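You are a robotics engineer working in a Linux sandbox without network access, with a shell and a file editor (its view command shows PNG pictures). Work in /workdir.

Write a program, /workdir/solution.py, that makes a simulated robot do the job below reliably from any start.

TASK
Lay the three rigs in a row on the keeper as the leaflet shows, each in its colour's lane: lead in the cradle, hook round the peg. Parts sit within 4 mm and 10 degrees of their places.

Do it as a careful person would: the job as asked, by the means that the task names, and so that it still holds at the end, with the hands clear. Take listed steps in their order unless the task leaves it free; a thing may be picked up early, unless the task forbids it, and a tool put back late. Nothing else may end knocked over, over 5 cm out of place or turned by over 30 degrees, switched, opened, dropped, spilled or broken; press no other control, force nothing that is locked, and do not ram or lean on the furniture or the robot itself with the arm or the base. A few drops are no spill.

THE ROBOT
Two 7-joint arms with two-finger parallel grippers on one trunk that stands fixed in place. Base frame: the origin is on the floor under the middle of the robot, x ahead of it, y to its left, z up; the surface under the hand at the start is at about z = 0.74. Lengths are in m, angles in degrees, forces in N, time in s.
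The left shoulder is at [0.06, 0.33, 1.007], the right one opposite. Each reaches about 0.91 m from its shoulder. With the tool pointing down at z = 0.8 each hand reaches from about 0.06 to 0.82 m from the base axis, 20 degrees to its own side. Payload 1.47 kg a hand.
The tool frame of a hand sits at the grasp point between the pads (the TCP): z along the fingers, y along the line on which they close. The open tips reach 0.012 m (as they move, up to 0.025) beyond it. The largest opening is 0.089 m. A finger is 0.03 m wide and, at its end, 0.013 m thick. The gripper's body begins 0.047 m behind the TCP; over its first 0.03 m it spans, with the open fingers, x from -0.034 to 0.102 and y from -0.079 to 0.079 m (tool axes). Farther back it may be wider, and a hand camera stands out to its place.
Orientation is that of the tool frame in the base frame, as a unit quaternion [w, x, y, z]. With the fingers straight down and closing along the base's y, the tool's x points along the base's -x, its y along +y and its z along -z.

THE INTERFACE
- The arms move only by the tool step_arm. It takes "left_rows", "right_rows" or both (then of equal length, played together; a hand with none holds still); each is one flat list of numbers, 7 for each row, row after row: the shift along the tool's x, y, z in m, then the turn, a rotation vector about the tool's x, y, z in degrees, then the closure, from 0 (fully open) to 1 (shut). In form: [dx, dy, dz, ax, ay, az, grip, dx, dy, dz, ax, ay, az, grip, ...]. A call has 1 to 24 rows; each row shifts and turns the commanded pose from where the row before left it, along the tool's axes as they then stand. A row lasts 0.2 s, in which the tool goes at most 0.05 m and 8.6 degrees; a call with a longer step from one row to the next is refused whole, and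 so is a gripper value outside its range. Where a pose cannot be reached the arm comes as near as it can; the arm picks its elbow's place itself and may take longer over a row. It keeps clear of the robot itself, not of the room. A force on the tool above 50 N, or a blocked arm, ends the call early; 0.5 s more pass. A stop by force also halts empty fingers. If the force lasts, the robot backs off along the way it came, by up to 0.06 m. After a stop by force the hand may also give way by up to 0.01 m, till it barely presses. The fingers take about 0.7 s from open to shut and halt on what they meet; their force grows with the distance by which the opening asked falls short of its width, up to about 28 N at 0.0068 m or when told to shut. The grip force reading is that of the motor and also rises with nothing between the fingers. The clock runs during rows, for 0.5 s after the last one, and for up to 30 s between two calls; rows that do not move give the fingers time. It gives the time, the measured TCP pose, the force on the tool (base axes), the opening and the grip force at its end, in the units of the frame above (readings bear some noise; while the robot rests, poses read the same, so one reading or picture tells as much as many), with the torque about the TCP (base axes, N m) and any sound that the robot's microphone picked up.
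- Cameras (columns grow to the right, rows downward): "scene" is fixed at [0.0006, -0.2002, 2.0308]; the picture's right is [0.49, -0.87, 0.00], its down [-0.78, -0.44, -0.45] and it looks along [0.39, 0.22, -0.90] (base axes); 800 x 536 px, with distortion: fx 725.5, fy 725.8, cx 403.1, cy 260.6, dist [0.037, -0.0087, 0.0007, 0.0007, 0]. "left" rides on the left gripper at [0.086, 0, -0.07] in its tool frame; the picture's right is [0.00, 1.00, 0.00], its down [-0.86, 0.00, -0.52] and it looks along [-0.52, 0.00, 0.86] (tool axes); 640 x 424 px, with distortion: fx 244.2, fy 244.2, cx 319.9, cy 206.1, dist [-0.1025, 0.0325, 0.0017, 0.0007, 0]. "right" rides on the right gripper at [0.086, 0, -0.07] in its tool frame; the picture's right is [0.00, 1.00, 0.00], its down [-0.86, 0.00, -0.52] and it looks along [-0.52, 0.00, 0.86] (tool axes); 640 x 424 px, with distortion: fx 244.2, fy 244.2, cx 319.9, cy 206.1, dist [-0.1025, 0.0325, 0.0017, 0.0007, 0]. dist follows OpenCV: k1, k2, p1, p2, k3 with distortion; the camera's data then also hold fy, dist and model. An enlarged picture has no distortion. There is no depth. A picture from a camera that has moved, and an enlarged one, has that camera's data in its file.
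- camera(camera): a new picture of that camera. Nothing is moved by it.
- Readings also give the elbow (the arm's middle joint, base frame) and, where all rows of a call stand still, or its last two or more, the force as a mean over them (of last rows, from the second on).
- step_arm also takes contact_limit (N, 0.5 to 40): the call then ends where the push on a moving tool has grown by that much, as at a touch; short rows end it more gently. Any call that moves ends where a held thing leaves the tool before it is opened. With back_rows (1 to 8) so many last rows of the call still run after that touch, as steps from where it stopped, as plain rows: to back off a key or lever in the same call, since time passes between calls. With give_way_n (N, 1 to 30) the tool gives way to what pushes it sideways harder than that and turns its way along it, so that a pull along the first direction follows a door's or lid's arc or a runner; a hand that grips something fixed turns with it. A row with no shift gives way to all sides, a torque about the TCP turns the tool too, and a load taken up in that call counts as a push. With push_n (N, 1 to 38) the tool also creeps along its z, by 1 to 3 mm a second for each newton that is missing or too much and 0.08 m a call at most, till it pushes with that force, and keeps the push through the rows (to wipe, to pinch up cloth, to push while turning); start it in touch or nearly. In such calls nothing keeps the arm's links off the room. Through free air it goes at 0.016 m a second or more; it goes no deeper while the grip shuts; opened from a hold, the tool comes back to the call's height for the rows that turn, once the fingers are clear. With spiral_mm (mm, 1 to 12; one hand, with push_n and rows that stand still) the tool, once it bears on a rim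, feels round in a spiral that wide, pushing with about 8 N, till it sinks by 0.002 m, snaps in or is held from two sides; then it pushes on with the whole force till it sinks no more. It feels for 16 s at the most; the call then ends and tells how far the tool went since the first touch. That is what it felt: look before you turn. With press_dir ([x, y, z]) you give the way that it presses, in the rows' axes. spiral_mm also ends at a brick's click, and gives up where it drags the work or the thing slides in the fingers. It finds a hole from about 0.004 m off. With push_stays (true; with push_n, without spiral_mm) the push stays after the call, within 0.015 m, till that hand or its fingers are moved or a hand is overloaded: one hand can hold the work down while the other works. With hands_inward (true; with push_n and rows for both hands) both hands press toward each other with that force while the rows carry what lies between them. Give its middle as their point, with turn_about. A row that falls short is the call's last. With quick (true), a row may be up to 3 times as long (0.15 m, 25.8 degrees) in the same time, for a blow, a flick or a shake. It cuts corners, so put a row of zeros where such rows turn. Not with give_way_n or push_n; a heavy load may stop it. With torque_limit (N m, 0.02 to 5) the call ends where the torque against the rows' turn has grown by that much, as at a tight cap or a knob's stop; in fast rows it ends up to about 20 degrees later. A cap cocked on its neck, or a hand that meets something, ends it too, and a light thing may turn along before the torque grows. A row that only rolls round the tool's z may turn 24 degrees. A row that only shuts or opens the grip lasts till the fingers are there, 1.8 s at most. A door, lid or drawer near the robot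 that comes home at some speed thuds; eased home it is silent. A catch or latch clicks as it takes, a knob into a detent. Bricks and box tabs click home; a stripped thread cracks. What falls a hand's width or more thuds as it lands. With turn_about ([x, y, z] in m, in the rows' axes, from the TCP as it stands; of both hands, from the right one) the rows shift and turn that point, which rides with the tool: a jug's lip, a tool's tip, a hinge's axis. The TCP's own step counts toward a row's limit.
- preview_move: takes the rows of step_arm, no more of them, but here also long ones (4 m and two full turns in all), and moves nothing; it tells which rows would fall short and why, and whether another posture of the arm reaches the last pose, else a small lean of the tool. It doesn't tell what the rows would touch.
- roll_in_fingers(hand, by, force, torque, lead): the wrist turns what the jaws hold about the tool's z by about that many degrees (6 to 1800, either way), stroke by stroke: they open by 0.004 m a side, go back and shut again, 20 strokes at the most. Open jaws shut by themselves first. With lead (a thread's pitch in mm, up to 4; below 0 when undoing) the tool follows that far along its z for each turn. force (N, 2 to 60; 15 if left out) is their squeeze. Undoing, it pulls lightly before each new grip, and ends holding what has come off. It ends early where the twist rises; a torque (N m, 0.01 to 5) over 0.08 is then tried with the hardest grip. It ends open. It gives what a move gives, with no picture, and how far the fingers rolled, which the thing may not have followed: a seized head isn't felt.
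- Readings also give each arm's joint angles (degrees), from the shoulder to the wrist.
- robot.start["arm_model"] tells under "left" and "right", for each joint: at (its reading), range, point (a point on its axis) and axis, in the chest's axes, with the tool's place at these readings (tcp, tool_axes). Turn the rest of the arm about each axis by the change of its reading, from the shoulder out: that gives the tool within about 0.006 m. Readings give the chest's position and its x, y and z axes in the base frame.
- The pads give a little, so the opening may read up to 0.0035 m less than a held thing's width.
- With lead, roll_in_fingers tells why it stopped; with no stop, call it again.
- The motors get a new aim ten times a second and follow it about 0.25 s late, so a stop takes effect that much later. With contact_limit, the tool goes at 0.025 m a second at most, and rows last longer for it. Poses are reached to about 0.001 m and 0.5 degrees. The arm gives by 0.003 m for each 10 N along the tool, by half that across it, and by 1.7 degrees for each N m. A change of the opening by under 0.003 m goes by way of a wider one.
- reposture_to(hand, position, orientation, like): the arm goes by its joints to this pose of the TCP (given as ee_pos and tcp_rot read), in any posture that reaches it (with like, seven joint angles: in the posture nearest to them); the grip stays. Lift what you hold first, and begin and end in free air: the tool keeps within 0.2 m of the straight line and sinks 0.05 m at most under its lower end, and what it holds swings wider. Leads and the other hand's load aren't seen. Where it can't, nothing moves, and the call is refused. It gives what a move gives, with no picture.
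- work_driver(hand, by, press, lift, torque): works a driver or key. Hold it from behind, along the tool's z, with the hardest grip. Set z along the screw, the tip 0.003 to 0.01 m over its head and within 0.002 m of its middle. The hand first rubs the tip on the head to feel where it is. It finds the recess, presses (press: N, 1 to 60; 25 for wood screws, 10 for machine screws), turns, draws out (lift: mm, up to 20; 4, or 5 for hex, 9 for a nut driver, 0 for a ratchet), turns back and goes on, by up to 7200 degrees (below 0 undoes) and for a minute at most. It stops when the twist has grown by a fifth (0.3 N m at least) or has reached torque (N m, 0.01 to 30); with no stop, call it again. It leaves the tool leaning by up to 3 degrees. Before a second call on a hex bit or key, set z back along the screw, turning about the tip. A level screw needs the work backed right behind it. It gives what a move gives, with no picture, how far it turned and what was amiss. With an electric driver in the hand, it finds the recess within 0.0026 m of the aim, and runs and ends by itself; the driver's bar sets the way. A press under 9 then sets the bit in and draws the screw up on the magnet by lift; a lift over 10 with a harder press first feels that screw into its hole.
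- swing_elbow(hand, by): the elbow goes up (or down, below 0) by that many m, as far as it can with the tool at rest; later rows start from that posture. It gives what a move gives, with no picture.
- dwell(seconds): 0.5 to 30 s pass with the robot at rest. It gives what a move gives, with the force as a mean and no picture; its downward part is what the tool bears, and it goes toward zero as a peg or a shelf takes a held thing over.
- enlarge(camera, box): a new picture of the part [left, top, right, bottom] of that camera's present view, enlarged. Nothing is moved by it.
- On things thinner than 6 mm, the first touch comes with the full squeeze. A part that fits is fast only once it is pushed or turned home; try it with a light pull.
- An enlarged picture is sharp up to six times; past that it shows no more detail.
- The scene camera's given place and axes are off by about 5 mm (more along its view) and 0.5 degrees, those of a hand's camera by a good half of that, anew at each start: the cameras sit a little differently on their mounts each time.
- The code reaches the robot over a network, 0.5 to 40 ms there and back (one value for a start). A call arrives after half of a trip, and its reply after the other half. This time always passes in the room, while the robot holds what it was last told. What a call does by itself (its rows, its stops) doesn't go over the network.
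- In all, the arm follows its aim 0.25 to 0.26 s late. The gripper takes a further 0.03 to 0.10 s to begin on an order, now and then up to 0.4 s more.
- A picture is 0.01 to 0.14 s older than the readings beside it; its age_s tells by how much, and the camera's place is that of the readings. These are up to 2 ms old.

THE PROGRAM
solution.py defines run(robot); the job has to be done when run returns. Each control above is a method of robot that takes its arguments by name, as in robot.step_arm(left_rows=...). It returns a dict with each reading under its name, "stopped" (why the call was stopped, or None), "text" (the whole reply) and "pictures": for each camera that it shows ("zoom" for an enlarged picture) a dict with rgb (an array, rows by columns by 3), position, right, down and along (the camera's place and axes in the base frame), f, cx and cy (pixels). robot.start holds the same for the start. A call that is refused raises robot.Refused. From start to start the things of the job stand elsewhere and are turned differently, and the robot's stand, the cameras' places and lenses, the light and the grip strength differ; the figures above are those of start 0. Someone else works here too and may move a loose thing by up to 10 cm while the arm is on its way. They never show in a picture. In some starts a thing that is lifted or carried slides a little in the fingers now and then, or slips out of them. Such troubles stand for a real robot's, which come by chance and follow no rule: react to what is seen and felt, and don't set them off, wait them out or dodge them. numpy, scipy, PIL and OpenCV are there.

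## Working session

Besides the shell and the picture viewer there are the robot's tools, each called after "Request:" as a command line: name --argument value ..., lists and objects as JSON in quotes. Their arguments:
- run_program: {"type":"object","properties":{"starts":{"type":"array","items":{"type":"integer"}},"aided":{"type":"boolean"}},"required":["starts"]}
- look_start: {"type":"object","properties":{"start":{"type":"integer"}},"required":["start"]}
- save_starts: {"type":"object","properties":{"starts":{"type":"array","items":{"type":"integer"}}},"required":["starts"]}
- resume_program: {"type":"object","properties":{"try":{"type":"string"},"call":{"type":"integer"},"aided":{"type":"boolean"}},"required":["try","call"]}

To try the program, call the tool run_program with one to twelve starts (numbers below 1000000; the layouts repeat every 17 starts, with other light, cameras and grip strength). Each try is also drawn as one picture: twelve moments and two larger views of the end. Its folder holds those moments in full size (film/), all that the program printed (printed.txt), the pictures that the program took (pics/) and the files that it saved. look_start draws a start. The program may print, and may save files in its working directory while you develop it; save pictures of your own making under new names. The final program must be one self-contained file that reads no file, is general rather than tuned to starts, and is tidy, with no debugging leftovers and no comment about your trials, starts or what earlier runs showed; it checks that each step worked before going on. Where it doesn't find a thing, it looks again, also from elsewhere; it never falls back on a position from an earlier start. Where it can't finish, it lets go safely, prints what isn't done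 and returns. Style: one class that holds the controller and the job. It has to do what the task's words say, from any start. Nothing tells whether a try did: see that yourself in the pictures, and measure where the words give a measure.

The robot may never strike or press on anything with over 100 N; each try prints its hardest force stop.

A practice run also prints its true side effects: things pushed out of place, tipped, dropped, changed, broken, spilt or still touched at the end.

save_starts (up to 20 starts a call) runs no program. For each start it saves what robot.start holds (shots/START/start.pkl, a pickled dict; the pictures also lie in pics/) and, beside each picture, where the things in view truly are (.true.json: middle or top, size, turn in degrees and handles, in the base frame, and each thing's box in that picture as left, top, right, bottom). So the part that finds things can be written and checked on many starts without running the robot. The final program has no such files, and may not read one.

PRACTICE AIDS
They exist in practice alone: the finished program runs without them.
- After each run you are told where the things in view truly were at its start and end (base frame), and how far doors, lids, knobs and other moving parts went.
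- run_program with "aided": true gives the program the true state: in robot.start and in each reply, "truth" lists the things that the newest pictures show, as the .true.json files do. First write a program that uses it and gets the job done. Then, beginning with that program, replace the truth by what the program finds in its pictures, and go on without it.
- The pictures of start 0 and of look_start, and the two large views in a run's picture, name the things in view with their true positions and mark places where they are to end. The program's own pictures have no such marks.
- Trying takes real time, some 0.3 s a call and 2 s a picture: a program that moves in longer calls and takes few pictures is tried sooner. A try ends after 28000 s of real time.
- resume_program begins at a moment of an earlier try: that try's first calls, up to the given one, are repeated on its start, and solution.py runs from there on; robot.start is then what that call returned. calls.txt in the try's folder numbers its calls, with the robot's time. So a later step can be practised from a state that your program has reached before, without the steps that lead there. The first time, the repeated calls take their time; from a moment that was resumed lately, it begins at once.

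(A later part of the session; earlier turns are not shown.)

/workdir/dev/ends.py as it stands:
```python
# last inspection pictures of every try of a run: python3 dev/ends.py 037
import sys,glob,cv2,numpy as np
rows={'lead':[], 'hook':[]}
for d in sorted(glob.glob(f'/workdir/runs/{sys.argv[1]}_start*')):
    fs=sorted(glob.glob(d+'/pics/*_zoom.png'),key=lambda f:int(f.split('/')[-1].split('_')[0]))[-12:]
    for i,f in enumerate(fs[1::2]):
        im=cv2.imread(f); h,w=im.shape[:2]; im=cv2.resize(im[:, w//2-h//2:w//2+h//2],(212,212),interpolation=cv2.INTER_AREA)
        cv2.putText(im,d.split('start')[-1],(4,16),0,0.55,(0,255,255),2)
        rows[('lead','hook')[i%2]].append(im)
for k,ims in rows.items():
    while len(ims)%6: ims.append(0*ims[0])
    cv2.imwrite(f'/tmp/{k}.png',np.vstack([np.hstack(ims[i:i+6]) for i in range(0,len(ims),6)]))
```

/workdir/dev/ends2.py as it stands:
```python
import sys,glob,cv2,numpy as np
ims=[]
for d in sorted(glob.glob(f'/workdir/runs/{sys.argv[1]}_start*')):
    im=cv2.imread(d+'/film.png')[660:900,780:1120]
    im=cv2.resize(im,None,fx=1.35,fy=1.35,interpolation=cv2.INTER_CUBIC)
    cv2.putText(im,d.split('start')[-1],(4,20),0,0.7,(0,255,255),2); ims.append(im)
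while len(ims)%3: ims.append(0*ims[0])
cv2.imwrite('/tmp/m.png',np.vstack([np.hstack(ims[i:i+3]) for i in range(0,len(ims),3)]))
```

Request:
run_program --starts '[212,213,214,215,216,217,218,219,220,221,222,223]' --aided false

```text
start 212: the program ran to its end; ended at 1078 s after 767 calls; force stops 0; side effects: none; picture: runs/042_start212/film.png
truly, at the start (base frame, m): red beaded hook middle [0.467, 0.138, 0.754], turned 157.0 degrees; red lead weight middle [0.547, 0.087, 0.757], turned -61.0 degrees; yellow beaded hook middle [0.632, 0.215, 0.745], turned 125.0 degrees; yellow lead weight middle [0.479, 0.2, 0.757], turned -168.0 degrees; blue beaded hook middle [0.385, 0.203, 0.754], turned 77.0 degrees; blue lead weight middle [0.449, 0.069, 0.757], turned 4.0 degrees; blue rig braid middle [0.423, 0.15, 0.75]; rig keeper middle [0.46, -0.28, 0.753], turned -90.0 degrees; red rig braid middle [0.501, 0.112, 0.75]; rig parts board middle [0.47, 0.101, 0.747], turned -83.0 degrees; yellow rig braid middle [0.565, 0.216, 0.748]; rig leaflet middle [0.842, -0.146, 0.873], turned -96.0 degrees
truly, at the end (base frame, m): red beaded hook middle [0.408, -0.164, 0.759], turned -90.0 degrees; red lead weight middle [0.399, -0.396, 0.76], turned -90.0 degrees; yellow beaded hook middle [0.462, -0.163, 0.759], turned -88.0 degrees; yellow lead weight middle [0.454, -0.397, 0.76], turned -90.0 degrees; blue beaded hook middle [0.518, -0.164, 0.759], turned -89.0 degrees; blue lead weight middle [0.508, -0.397, 0.76], turned -90.0 degrees

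start 213: the program ran to its end; ended at 870 s after 639 calls; force stops 0; side effects: none; picture: runs/042_start213/film.png
truly, at the start (base frame, m): red beaded hook middle [0.527, 0.147, 0.754], turned 140.0 degrees; red lead weight middle [0.601, 0.034, 0.757], turned 166.0 degrees; yellow beaded hook middle [0.413, 0.154, 0.745], turned -108.0 degrees; yellow lead weight middle [0.395, 0.012, 0.748], turned 139.0 degrees; blue beaded hook middle [0.57, 0.263, 0.745], turned -77.0 degrees; blue lead weight middle [0.607, 0.132, 0.757], turned 180.0 degrees; rig parts board middle [0.579, 0.045, 0.747], turned -94.0 degrees; blue rig braid middle [0.574, 0.149, 0.75]; red rig braid middle [0.558, 0.093, 0.75]; yellow rig braid middle [0.423, 0.062, 0.745]; rig keeper middle [0.51, -0.33, 0.753], turned -90.0 degrees; rig leaflet middle [0.889, -0.119, 0.873], turned -83.0 degrees
truly, at the end (base frame, m): red beaded hook middle [0.458, -0.214, 0.759], turned -90.0 degrees; red lead weight middle [0.448, -0.448, 0.76], turned -90.0 degrees; yellow beaded hook middle [0.513, -0.214, 0.759], turned -90.0 degrees; yellow lead weight middle [0.503, -0.446, 0.76], turned -90.0 degrees; blue beaded hook middle [0.568, -0.214, 0.759], turned -90.0 degrees; blue lead weight middle [0.559, -0.447, 0.76], turned -90.0 degrees

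start 214: the program ran to its end; ended at 1865 s after 1377 calls; force stops 0; side effects: none; picture: runs/042_start214/film.png
truly, at the start (base frame, m): red beaded hook middle [0.416, 0.01, 0.745], turned -45.0 degrees; red lead weight middle [0.616, -0.017, 0.757], turned -86.0 degrees; yellow beaded hook middle [0.35, 0.182, 0.745], turned 91.0 degrees; yellow lead weight middle [0.39, 0.063, 0.748], turned 22.0 degrees; blue beaded hook middle [0.656, 0.255, 0.75], turned 121.0 degrees; blue lead weight middle [0.486, 0.271, 0.748], turned -139.0 degrees; red rig braid middle [0.522, -0.027, 0.75]; blue rig braid middle [0.562, 0.299, 0.742]; rig keeper middle [0.51, -0.28, 0.753], turned -90.0 degrees; rig parts board middle [0.561, 0.082, 0.747], turned -82.0 degrees; yellow rig braid middle [0.336, 0.135, 0.736]
truly, at the end (base frame, m): red beaded hook middle [0.458, -0.164, 0.759], turned -90.0 degrees; red lead weight middle [0.448, -0.398, 0.76], turned -88.0 degrees; yellow beaded hook middle [0.513, -0.164, 0.759], turned -90.0 degrees; yellow lead weight middle [0.503, -0.398, 0.76], turned -91.0 degrees; blue beaded hook middle [0.568, -0.164, 0.759], turned -90.0 degrees; blue lead weight middle [0.558, -0.397, 0.76], turned -91.0 degrees
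A part has slipped from the fingers.
A part has slipped from the fingers.
A part has slipped from the fingers.

start 215: the program ran to its end; ended at 857 s after 629 calls; force stops 0; side effects: none; picture: runs/042_start215/film.png
truly, at the start (base frame, m): red beaded hook middle [0.567, 0.1, 0.753], turned -155.0 degrees; red lead weight middle [0.479, -0.115, 0.757], turned -43.0 degrees; yellow beaded hook middle [0.25, 0.07, 0.75], turned 86.0 degrees; yellow lead weight middle [0.287, -0.073, 0.757], turned 174.0 degrees; blue beaded hook middle [0.289, 0.038, 0.754], turned 140.0 degrees; blue lead weight middle [0.352, 0.016, 0.757], turned 92.0 degrees; rig leaflet middle [0.716, -0.256, 0.873], turned -93.0 degrees; rig keeper middle [0.36, -0.33, 0.753], turned -90.0 degrees; red rig braid middle [0.497, -0.004, 0.751]; rig parts board middle [0.401, 0.018, 0.747], turned -88.0 degrees; blue rig braid middle [0.327, 0.046, 0.75]; yellow rig braid middle [0.298, 0.017, 0.75]
truly, at the end (base frame, m): red beaded hook middle [0.307, -0.215, 0.759], turned -89.0 degrees; red lead weight middle [0.298, -0.447, 0.76], turned -91.0 degrees; yellow beaded hook middle [0.363, -0.214, 0.759], turned -90.0 degrees; yellow lead weight middle [0.353, -0.447, 0.76], turned -91.0 degrees; blue beaded hook middle [0.418, -0.215, 0.759], turned -90.0 degrees; blue lead weight middle [0.409, -0.447, 0.76], turned -90.0 degrees

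start 216: the program ran to its end; ended at 1264 s after 977 calls; force stops 0; side effects: none; picture: runs/042_start216/film.png
truly, at the start (base frame, m): red beaded hook middle [0.562, -0.046, 0.75], turned -146.0 degrees; red lead weight middle [0.418, -0.006, 0.757], turned -41.0 degrees; yellow beaded hook middle [0.377, 0.189, 0.754], turned 96.0 degrees; yellow lead weight middle [0.422, 0.04, 0.757], turned -164.0 degrees; blue beaded hook middle [0.36, 0.167, 0.754], turned -72.0 degrees; blue lead weight middle [0.355, 0.038, 0.757], turned 14.0 degrees; yellow rig braid middle [0.401, 0.132, 0.75]; rig parts board middle [0.425, 0.117, 0.747], turned -93.0 degrees; blue rig braid middle [0.342, 0.082, 0.754]; red rig braid middle [0.486, 0.005, 0.75]; rig keeper middle [0.41, -0.28, 0.753], turned -90.0 degrees
truly, at the end (base frame, m): red beaded hook middle [0.358, -0.164, 0.759], turned -90.0 degrees; red lead weight middle [0.348, -0.397, 0.76], turned -90.0 degrees; yellow beaded hook middle [0.413, -0.164, 0.759], turned -90.0 degrees; yellow lead weight middle [0.404, -0.396, 0.76], turned -89.0 degrees; blue beaded hook middle [0.468, -0.164, 0.759], turned -90.0 degrees; blue lead weight middle [0.458, -0.397, 0.76], turned -91.0 degrees

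start 217: the program ran to its end; ended at 1017 s after 766 calls; force stops 0; side effects: none; picture: runs/042_start217/film.png
truly, at the start (base frame, m): red beaded hook middle [0.61, 0.208, 0.756], turned -67.0 degrees; red lead weight middle [0.6, 0.086, 0.758], turned -127.0 degrees; yellow beaded hook middle [0.495, 0.135, 0.756], turned 17.0 degrees; yellow lead weight middle [0.415, -0.034, 0.757], turned 159.0 degrees; blue beaded hook middle [0.461, 0.17, 0.754], turned -57.0 degrees; blue lead weight middle [0.499, 0.068, 0.757], turned 8.0 degrees; blue rig braid middle [0.506, 0.091, 0.751]; yellow rig braid middle [0.48, 0.049, 0.751]; rig parts board middle [0.509, 0.092, 0.747], turned -88.0 degrees; rig keeper middle [0.51, -0.28, 0.753], turned -90.0 degrees; red rig braid middle [0.609, 0.104, 0.75]
truly, at the end (base frame, m): red beaded hook middle [0.458, -0.164, 0.759], turned -90.0 degrees; red lead weight middle [0.448, -0.398, 0.76], turned -91.0 degrees; yellow beaded hook middle [0.513, -0.164, 0.759], turned -90.0 degrees; yellow lead weight middle [0.504, -0.397, 0.76], turned -90.0 degrees; blue beaded hook middle [0.568, -0.164, 0.759], turned -90.0 degrees; blue lead weight middle [0.558, -0.396, 0.76], turned -92.0 degrees
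A part has slipped from the fingers.

start 218: the program ran to its end; ended at 1008 s after 778 calls; force stops 0; side effects: none; picture: runs/042_start218/film.png
truly, at the start (base frame, m): red beaded hook middle [0.77, -0.038, 0.745], turned -97.0 degrees; red lead weight middle [0.706, -0.073, 0.757], turned 99.0 degrees; yellow beaded hook middle [0.546, 0.086, 0.754], turned 20.0 degrees; yellow lead weight middle [0.462, -0.081, 0.757], turned -85.0 degrees; blue beaded hook middle [0.502, 0.235, 0.745], turned -58.0 degrees; blue lead weight middle [0.399, 0.141, 0.748], turned -107.0 degrees; blue rig braid middle [0.459, 0.175, 0.744]; yellow rig braid middle [0.511, 0.026, 0.753]; rig keeper middle [0.56, -0.33, 0.753], turned -90.0 degrees; rig parts board middle [0.576, 0.021, 0.747], turned -89.0 degrees; red rig braid middle [0.707, -0.055, 0.748]
truly, at the end (base frame, m): red beaded hook middle [0.508, -0.215, 0.759], turned -90.0 degrees; red lead weight middle [0.498, -0.446, 0.76], turned -90.0 degrees; yellow beaded hook middle [0.563, -0.214, 0.759], turned -90.0 degrees; yellow lead weight middle [0.553, -0.448, 0.76], turned -92.0 degrees; blue beaded hook middle [0.618, -0.214, 0.759], turned -89.0 degrees; blue lead weight middle [0.609, -0.446, 0.76], turned -89.0 degrees
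A part has slipped from the fingers.
A part has slipped from the fingers.

start 219: the program ran to its end; ended at 1118 s after 790 calls; force stops 1, the hardest at 50 N; side effects: none; picture: runs/042_start219/film.png
truly, at the start (base frame, m): red beaded hook middle [0.676, 0.145, 0.745], turned -180.0 degrees; red lead weight middle [0.65, 0.019, 0.757], turned -20.0 degrees; yellow beaded hook middle [0.31, 0.218, 0.745], turned 73.0 degrees; yellow lead weight middle [0.345, 0.064, 0.749], turned -163.0 degrees; blue beaded hook middle [0.426, 0.276, 0.75], turned -58.0 degrees; blue lead weight middle [0.342, 0.144, 0.748], turned 92.0 degrees; blue rig braid middle [0.416, 0.162, 0.75]; yellow rig braid middle [0.347, 0.149, 0.741]; rig keeper middle [0.46, -0.28, 0.753], turned -90.0 degrees; rig parts board middle [0.505, 0.115, 0.747], turned -85.0 degrees; red rig braid middle [0.601, 0.088, 0.75]; rig leaflet middle [0.798, -0.19, 0.873], turned -91.0 degrees
truly, at the end (base frame, m): red beaded hook middle [0.408, -0.164, 0.759], turned -90.0 degrees; red lead weight middle [0.398, -0.397, 0.76], turned -89.0 degrees; yellow beaded hook middle [0.463, -0.164, 0.759], turned -90.0 degrees; yellow lead weight middle [0.453, -0.397, 0.76], turned -91.0 degrees; blue beaded hook middle [0.518, -0.164, 0.759], turned -89.0 degrees; blue lead weight middle [0.509, -0.396, 0.76], turned -91.0 degrees

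start 220: the program ran to its end; ended at 789 s after 588 calls; force stops 0; side effects: none; picture: runs/042_start220/film.png
truly, at the start (base frame, m): red beaded hook middle [0.381, 0.148, 0.754], turned 153.0 degrees; red lead weight middle [0.448, 0.037, 0.757], turned -93.0 degrees; yellow beaded hook middle [0.398, 0.21, 0.75], turned 120.0 degrees; yellow lead weight middle [0.503, 0.062, 0.753], turned -27.0 degrees; blue beaded hook middle [0.261, 0.09, 0.754], turned 121.0 degrees; blue lead weight middle [0.31, -0.012, 0.757], turned 156.0 degrees; rig parts board middle [0.351, 0.023, 0.747], turned -91.0 degrees; rig keeper middle [0.36, -0.33, 0.753], turned -90.0 degrees; yellow rig braid middle [0.428, 0.154, 0.748]; rig leaflet middle [0.731, -0.232, 0.873], turned -99.0 degrees; red rig braid middle [0.396, 0.094, 0.75]; blue rig braid middle [0.314, 0.066, 0.75]
truly, at the end (base frame, m): red beaded hook middle [0.308, -0.214, 0.759], turned -90.0 degrees; red lead weight middle [0.299, -0.448, 0.76], turned -90.0 degrees; yellow beaded hook middle [0.363, -0.214, 0.759], turned -90.0 degrees; yellow lead weight middle [0.354, -0.446, 0.76], turned -91.0 degrees; blue beaded hook middle [0.418, -0.214, 0.759], turned -90.0 degrees; blue lead weight middle [0.409, -0.446, 0.76], turned -90.0 degrees

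start 221: the program ran to its end; ended at 884 s after 650 calls; force stops 0; side effects: none; picture: runs/042_start221/film.png
truly, at the start (base frame, m): red beaded hook middle [0.518, 0.141, 0.754], turned 152.0 degrees; red lead weight middle [0.601, 0.083, 0.757], turned 146.0 degrees; yellow beaded hook middle [0.383, 0.306, 0.745], turned 51.0 degrees; yellow lead weight middle [0.532, 0.302, 0.748], turned 0.0 degrees; blue beaded hook middle [0.408, 0.132, 0.754], turned 141.0 degrees; blue lead weight middle [0.456, 0.037, 0.757], turned 64.0 degrees; blue rig braid middle [0.45, 0.097, 0.75]; yellow rig braid middle [0.471, 0.315, 0.741]; red rig braid middle [0.557, 0.109, 0.75]; rig parts board middle [0.52, 0.075, 0.747], turned -90.0 degrees; rig keeper middle [0.51, -0.28, 0.753], turned -90.0 degrees
truly, at the end (base frame, m): red beaded hook middle [0.458, -0.164, 0.759], turned -90.0 degrees; red lead weight middle [0.448, -0.397, 0.76], turned -91.0 degrees; yellow beaded hook middle [0.513, -0.164, 0.759], turned -90.0 degrees; yellow lead weight middle [0.503, -0.397, 0.76], turned -91.0 degrees; blue beaded hook middle [0.568, -0.164, 0.759], turned -90.0 degrees; blue lead weight middle [0.558, -0.397, 0.76], turned -91.0 degrees

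start 222: the program ran to its end; ended at 937 s after 716 calls; force stops 0; side effects: none; picture: runs/042_start222/film.png
truly, at the start (base frame, m): red beaded hook middle [0.484, 0.247, 0.745], turned -14.0 degrees; red lead weight middle [0.713, 0.177, 0.748], turned -44.0 degrees; yellow beaded hook middle [0.352, 0.096, 0.755], turned -16.0 degrees; yellow lead weight middle [0.558, 0.215, 0.749], turned 16.0 degrees; blue beaded hook middle [0.5, -0.087, 0.754], turned 24.0 degrees; blue lead weight middle [0.362, -0.012, 0.748], turned -128.0 degrees; yellow rig braid middle [0.46, 0.15, 0.749]; rig parts board middle [0.52, 0.025, 0.747], turned -90.0 degrees; blue rig braid middle [0.461, -0.031, 0.75]; red rig braid middle [0.608, 0.215, 0.742]; rig keeper middle [0.51, -0.33, 0.753], turned -90.0 degrees
truly, at the end (base frame, m): red beaded hook middle [0.458, -0.214, 0.759], turned -90.0 degrees; red lead weight middle [0.448, -0.448, 0.76], turned -89.0 degrees; yellow beaded hook middle [0.513, -0.214, 0.759], turned -90.0 degrees; yellow lead weight middle [0.504, -0.447, 0.76], turned -90.0 degrees; blue beaded hook middle [0.568, -0.214, 0.759], turned -90.0 degrees; blue lead weight middle [0.558, -0.447, 0.76], turned -90.0 degrees

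start 223: the program ran to its end; ended at 1081 s after 784 calls; force stops 0; side effects: none; picture: runs/042_start223/film.png
truly, at the start (base frame, m): red beaded hook middle [0.513, -0.115, 0.751], turned 146.0 degrees; red lead weight middle [0.558, 0.07, 0.748], turned -164.0 degrees; yellow beaded hook middle [0.35, 0.03, 0.754], turned -2.0 degrees; yellow lead weight middle [0.357, -0.115, 0.757], turned 31.0 degrees; blue beaded hook middle [0.562, 0.144, 0.745], turned 179.0 degrees; blue lead weight middle [0.525, -0.027, 0.748], turned 74.0 degrees; blue rig braid middle [0.52, 0.052, 0.743]; rig parts board middle [0.372, 0.002, 0.747], turned -93.0 degrees; rig keeper middle [0.36, -0.38, 0.753], turned -90.0 degrees; yellow rig braid middle [0.36, -0.059, 0.75]; red rig braid middle [0.526, -0.002, 0.747]; rig leaflet middle [0.719, -0.201, 0.873], turned -90.0 degrees
truly, at the end (base frame, m): red beaded hook middle [0.308, -0.264, 0.759], turned -90.0 degrees; red lead weight middle [0.299, -0.497, 0.76], turned -90.0 degrees; yellow beaded hook middle [0.363, -0.264, 0.759], turned -89.0 degrees; yellow lead weight middle [0.354, -0.497, 0.76], turned -89.0 degrees; blue beaded hook middle [0.418, -0.264, 0.759], turned -90.0 degrees; blue lead weight middle [0.407, -0.497, 0.76], turned -90.0 degrees
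```

```bash
cd /workdir; python3 dev/ends.py 042; python3 dev/ends2.py 042; ls runs/042_start219; grep -n -i "stop\|force" runs/042_start219/calls.txt | head -20; head -c 1500 runs/042_start219/calls.txt
```

```text
calls.txt
film
film.png
pics
printed.txt
solution.py
1 3.4 s reposture_to
2 4.9 s reposture_to
3 6.2 s reposture_to
4 7.2 s step_arm
5 7.2 s enlarge
6 9.0 s step_arm
7 9.9 s step_arm
8 9.9 s enlarge
9 11.6 s step_arm
10 12.6 s step_arm
11 12.6 s enlarge
12 13.8 s step_arm
13 16.3 s reposture_to
14 17.2 s step_arm
15 17.2 s enlarge
16 20.1 s reposture_to
17 21.2 s step_arm
18 22.1 s step_arm
19 22.1 s enlarge
20 23.3 s step_arm
21 25.0 s step_arm
22 26.0 s step_arm
23 26.0 s enlarge
24 31.2 s reposture_to
25 32.1 s step_arm
26 32.2 s enlarge
27 33.6 s reposture_to
28 34.5 s step_arm
29 34.5 s enlarge
30 37.3 s reposture_to
31 39.0 s step_arm
32 39.0 s enlarge
33 43.9 s reposture_to
34 45.1 s reposture_to
35 46.4 s reposture_to
36 50.8 s reposture_to
37 51.7 s step_arm
38 51.7 s enlarge
39 53.2 s reposture_to
40 54.1 s step_arm
41 54.1 s enlarge
42 60.9 s reposture_to
43 62.3 s step_arm
44 63.2 s step_arm
45 63.2 s enlarge
46 64.5 s step_arm
47 65.4 s step_arm
48 65.4 s enlarge
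49 67.5 s step_arm
50 70.0 s step_arm
51 70.8 s step_arm
52 71.7 s step_arm
53 72.6 s step_arm
54 75.1 s step_arm
55 77.6 s step_arm
56 84.5 s reposture_to
57 89.2 s step_arm
58 92.8 s step_arm
59 95.7 s step_arm
60 99.0 s step_arm
61 102.3 s step_arm
62 105.2 s step_arm
63 107.4 s step_arm
64 110.3 s step_arm
65 111.4 s step_arm
66 112.3 s step_arm
67 113.0 s step_arm
68 114.6 s step_arm
69 116.1 s step_arm
70 120.6 s reposture_to
71 121.9 s reposture_to
72 123.9 s reposture_to
73 125.3 s reposture_to
74 126.4 s reposture_to
75 127.7 s step_arm
76 128.7 s
```

View /tmp/hook.png

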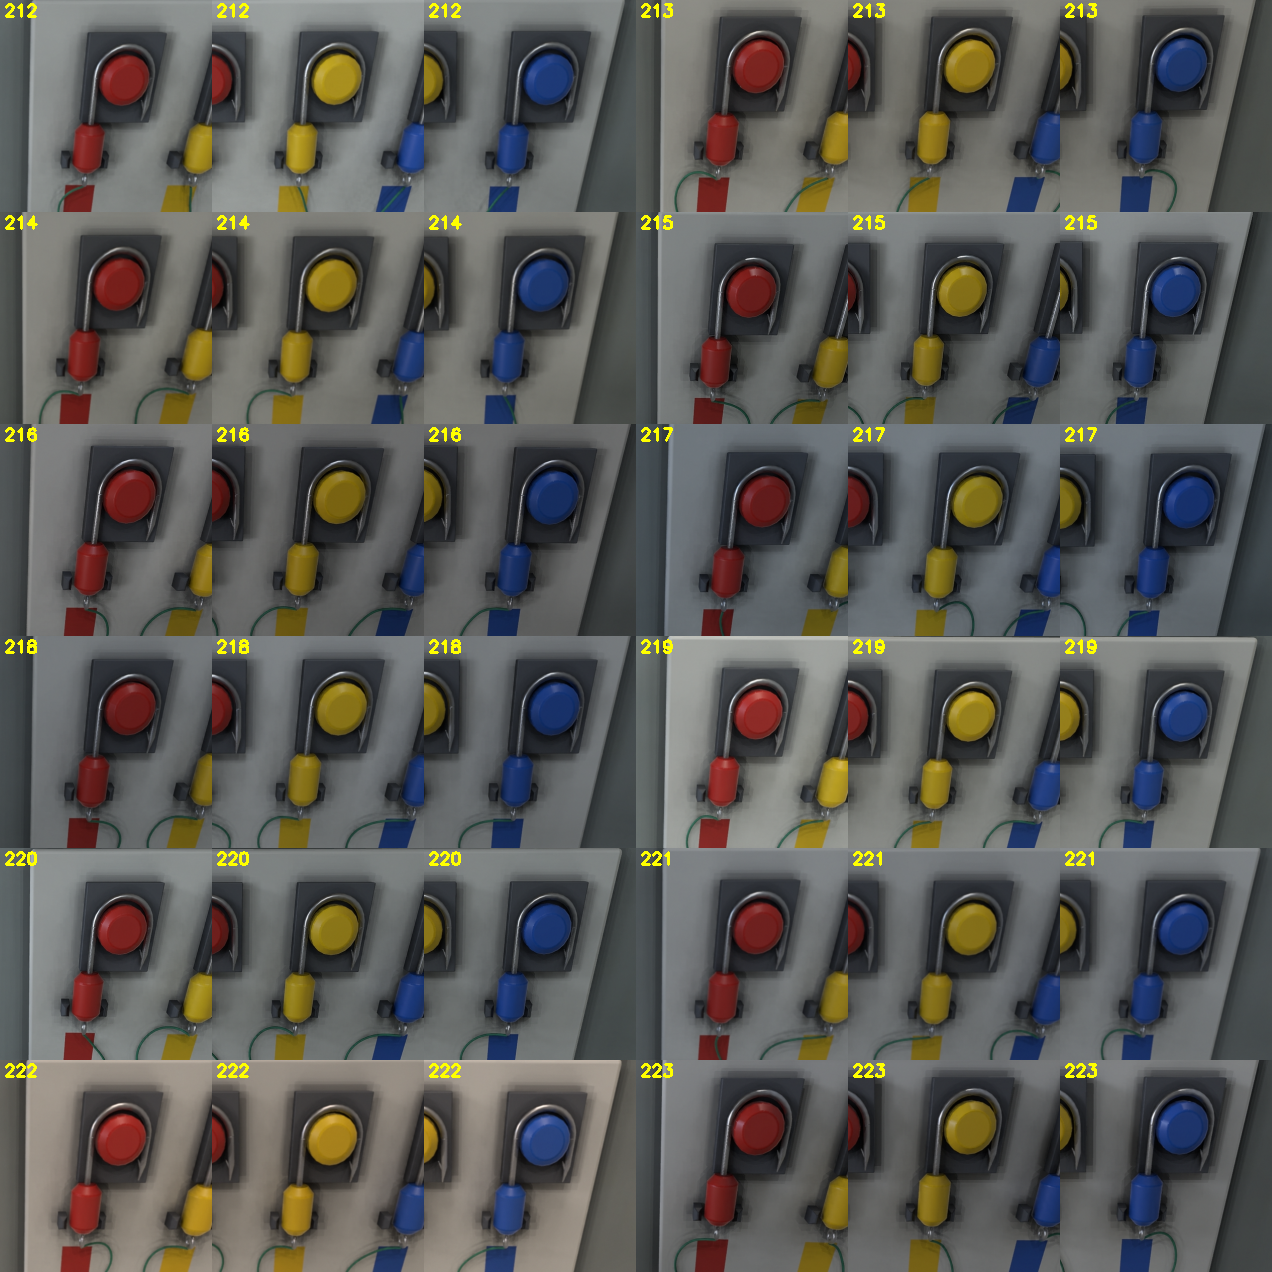

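View /tmp/lead.png

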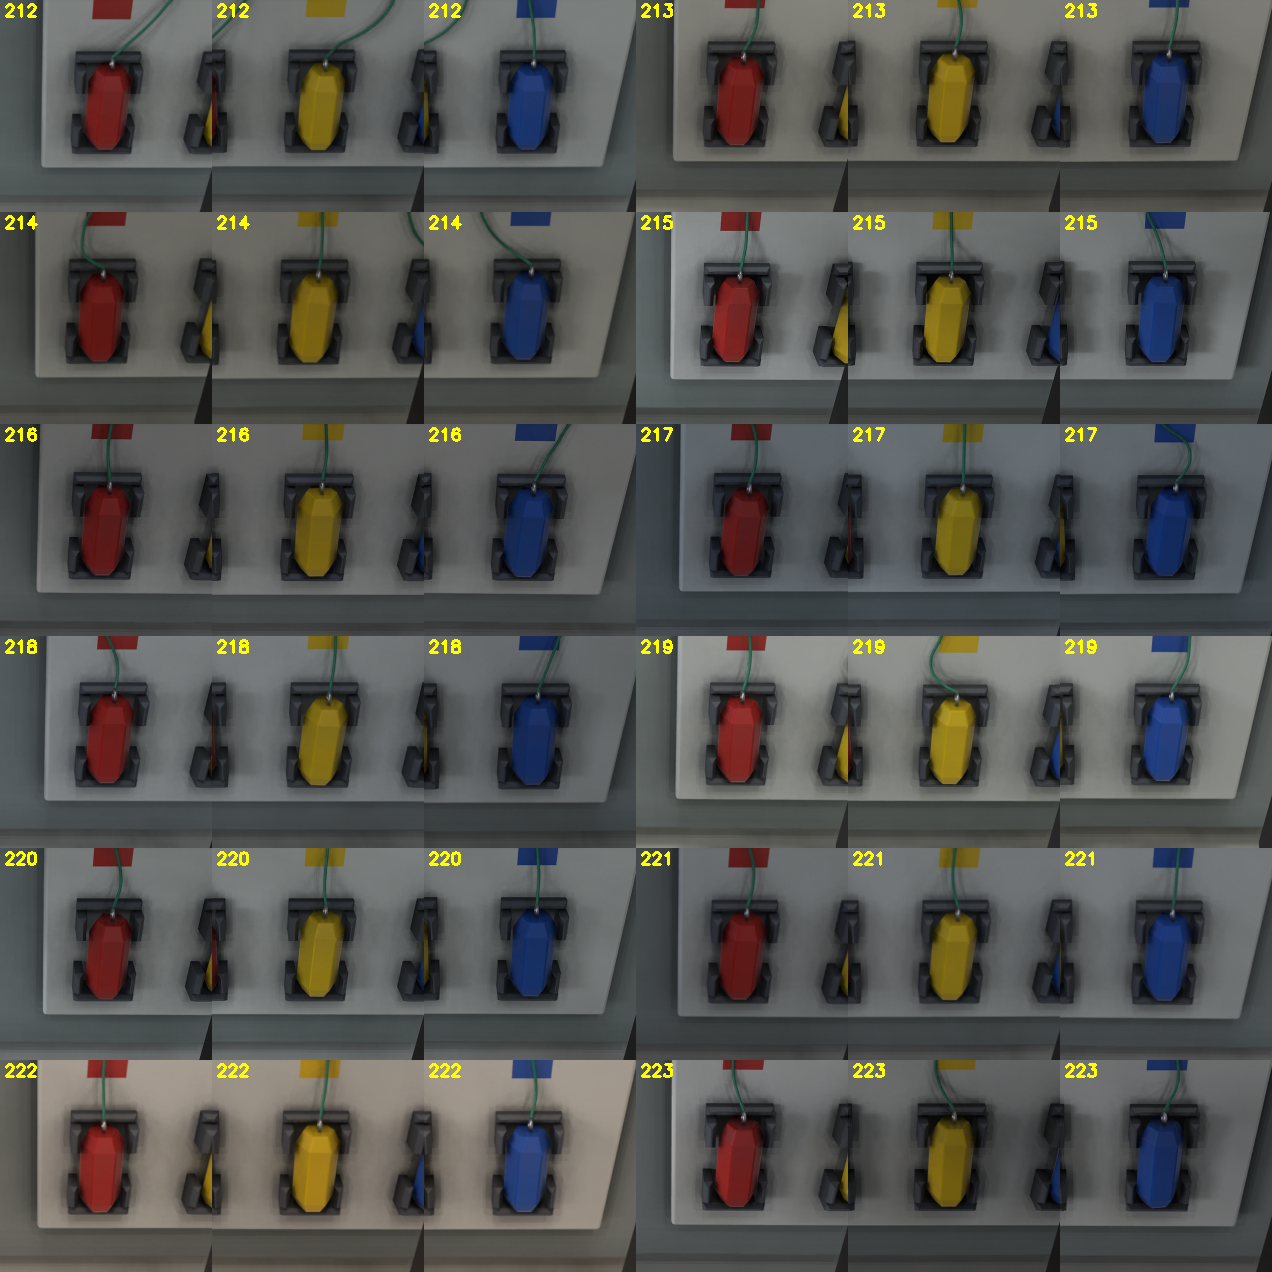

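View /tmp/m.png

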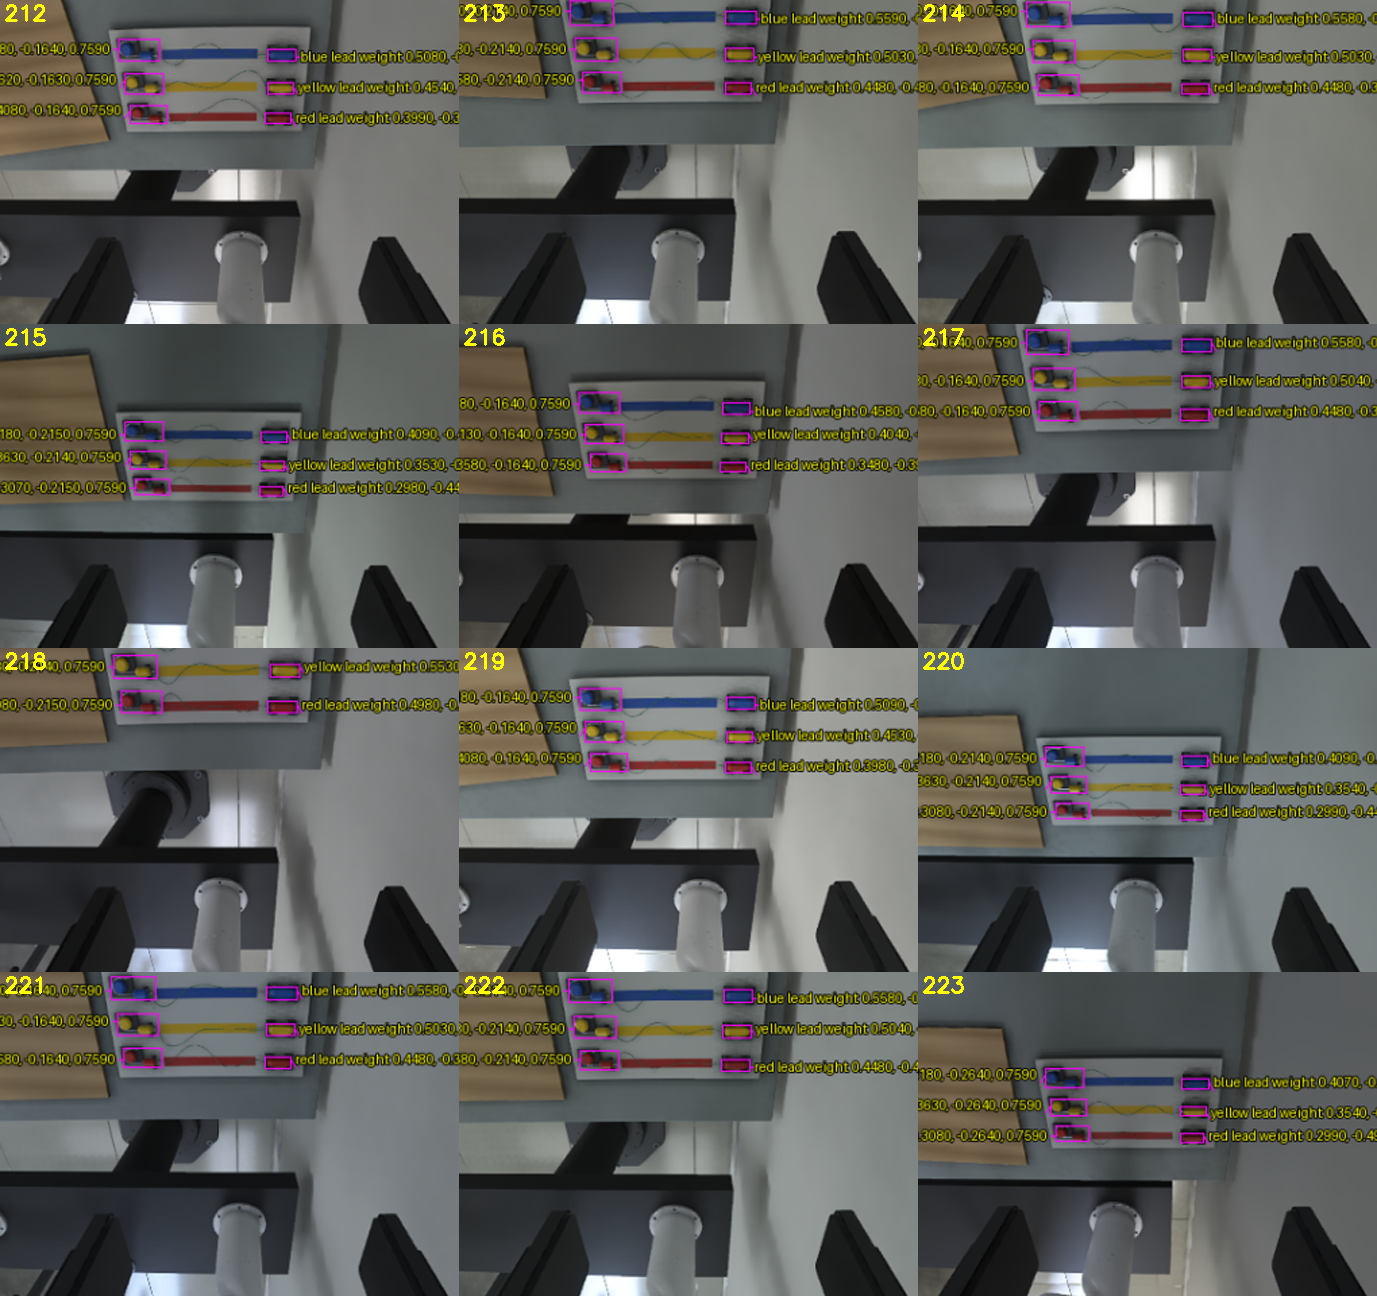

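```bash
cd /workdir && ls runs/042_start221/film runs/042_start221/pics | tail -30; cat dev/ends2.py; ls start0 start0/pics; ls *.png /tmp/*.png | head -40
```

```text
630_zoom.json
630_zoom.png
641_zoom.json
641_zoom.png
644_zoom.json
644_zoom.png
650_zoom.json
650_zoom.png
653_zoom.json
653_zoom.png
661_zoom.json
661_zoom.png
664_zoom.json
664_zoom.png
670_zoom.json
670_zoom.png
673_zoom.json
673_zoom.png
679_zoom.json
679_zoom.png
682_zoom.json
682_zoom.png
688_zoom.json
688_zoom.png
691_zoom.json
691_zoom.png
697_zoom.json
697_zoom.png
700_zoom.json
700_zoom.png
import sys,glob,cv2,numpy as np
ims=[]
for d in sorted(glob.glob(f'/workdir/runs/{sys.argv[1]}_start*')):
    im=cv2.imread(d+'/film.png')[660:900,780:1120]
    im=cv2.resize(im,None,fx=1.35,fy=1.35,interpolation=cv2.INTER_CUBIC)
    cv2.putText(im,d.split('start')[-1],(4,20),0,0.7,(0,255,255),2); ims.append(im)
while len(ims)%3: ims.append(0*ims[0])
cv2.imwrite('/tmp/m.png',np.vstack([np.hstack(ims[i:i+3]) for i in range(0,len(ims),3)]))
start0:
pics

start0/pics:
000_left.json
000_left.png
000_right.json
000_right.png
000_scene.json
000_scene.png
/tmp/hook.png
/tmp/lead.png
/tmp/m.png
/tmp/m1.png
/tmp/m2.pngls: cannot access '*.png': No such file or directory
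```

View /workdir/runs/042_start221/film.png

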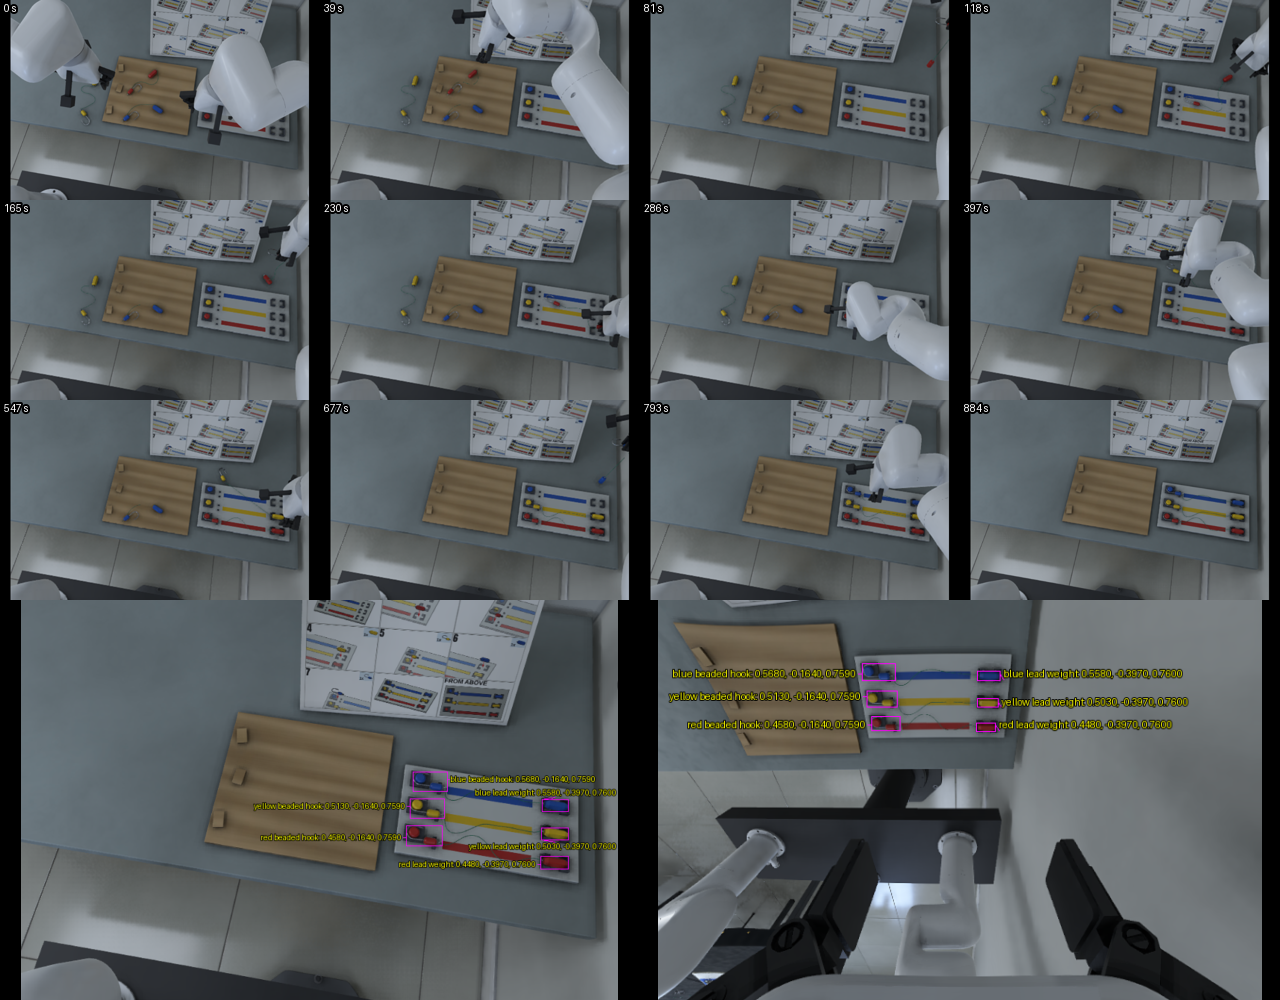

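```bash
cd /workdir && ls runs/042_start221/film; python3 - <<'E'
import cv2,glob,numpy as np
ims=[]
for d in sorted(glob.glob('runs/042_start*')):
    f=sorted(glob.glob(d+'/film/*.png'))+sorted(glob.glob(d+'/film/*.jpg'))
    print(d,[x.split('/')[-1] for x in f][-4:],cv2.imread(f[-1]).shape)
E
grep -il leaflet dev/* | head; ls dev
```

```text
00_0s.png
01_39s.png
02_81s.png
03_118s.png
04_165s.png
05_230s.png
06_286s.png
07_397s.png
08_547s.png
09_677s.png
10_793s.png
11_884s.png
runs/042_start212 ['08_661s.png', '09_813s.png', '10_951s.png', '11_1078s.png'] (400, 640, 3)
runs/042_start213 ['08_548s.png', '09_640s.png', '10_749s.png', '11_870s.png'] (400, 640, 3)
runs/042_start214 ['08_1044s.png', '09_1284s.png', '10_1578s.png', '11_1865s.png'] (400, 640, 3)
runs/042_start215 ['08_548s.png', '09_642s.png', '10_753s.png', '11_857s.png'] (400, 640, 3)
runs/042_start216 ['08_761s.png', '09_891s.png', '10_1097s.png', '11_1264s.png'] (400, 640, 3)
runs/042_start217 ['08_640s.png', '09_749s.png', '10_877s.png', '11_1017s.png'] (400, 640, 3)
runs/042_start218 ['08_640s.png', '09_748s.png', '10_876s.png', '11_1008s.png'] (400, 640, 3)
runs/042_start219 ['08_680s.png', '09_837s.png', '10_979s.png', '11_1118s.png'] (400, 640, 3)
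runs/042_start220 ['08_486s.png', '09_636s.png', '10_706s.png', '11_789s.png'] (400, 640, 3)
runs/042_start221 ['08_547s.png', '09_677s.png', '10_793s.png', '11_884s.png'] (400, 640, 3)
runs/042_start222 ['08_590s.png', '09_691s.png', '10_808s.png', '11_937s.png'] (400, 640, 3)
runs/042_start223 ['08_666s.png', '09_825s.png', '10_966s.png', '11_1081s.png'] (400, 640, 3)
dev/final_a.py
dev/final_b.py
dev/p2_c10.py
dev/p2_c11a.py
dev/p2_c12a.py
dev/p2_c12b.py
dev/p2_c13a.py
dev/p2_c5.py
dev/p2_c6.py
dev/p2_c7.py
all.sh
base.py
cal_old.py
cam.py
e1.py
e2.py
e3.py
ed.py
ends.py
ends2.py
final_a.py
final_b.py
lg.sh
mk.sh
mont.py
ov.py
p10_hook.py
p11_roll.py
p12_point.py
p1_c10.py
p1_c11a.py
p1_c12a.py
p1_c5.py
p1_c6.py
p1_c7.py
p1_c8.py
p1_c9.py
p1_v3.py
p1_vision.py
p2_c10.py
p2_c11a.py
p2_c12a.py
p2_c12b.py
p2_c13a.py
p2_c5.py
p2_c6.py
p2_c7.py
p2_c8.py
p2_c9.py
p2_hookfirst.py
p2_job.py
p2_leadfirst.py
p2_old.py
p3_debug.py
p4_red.py
p5_exp.py
p6_drop.py
p7_weave.py
p8_heap.py
p9_ring.py
raw.py
show.py
side.py
sm.py
sol_035.py
t1.py
t2.py
t3.py
t4.py
t5.py
t6.py
t7.py
t8.py
t9.py
t_across.py
t_across2.py
t_hookroll.py
t_keep.py
t_ring.py
t_roll.py
ta.py
tb.py
tc.py
tcov.py
td.py
te.py
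teye.py
teye2.py
tk.py
tle.py
top.py
tt.py
v.py
z.py
```

```bash
cd /workdir && python3 - <<'E'
import cv2,glob,numpy as np
ims=[]
for d in sorted(glob.glob('runs/042_start*')):
    im=cv2.imread(sorted(glob.glob(d+'/film/*.png'))[-1])
    b=im.astype(float); m=((b[...,2]>1.9*b[...,1])&(b[...,2]>50)); m[:120]=0
    ys,xs=np.nonzero(m); cx,cy=np.median(xs)+10,np.median(ys)-28
    c=cv2.warpAffine(im,np.c_[2.6*np.eye(2),np.array([300,180])-2.6*np.array([cx,cy])],(600,360),flags=cv2.INTER_CUBIC)
    c=np.clip(c*(125/c.mean()),0,255).astype(np.uint8)
    cv2.putText(c,d.split('start')[-1],(4,20),0,0.7,(0,255,255),2); ims.append(c)
cv2.imwrite('/tmp/m.png',np.vstack([np.hstack(ims[i:i+3]) for i in range(0,12,3)]))
E
ls runs | head -8; ls runs/001*/ runs/001*/pics | head -60
```

```text
002_start1
003_start1
004_start4
005_start0
005_start1
005_start2
005_start3
005_start4ls: cannot access 'runs/001*/': No such file or directory
ls: cannot access 'runs/001*/pics': No such file or directory
```

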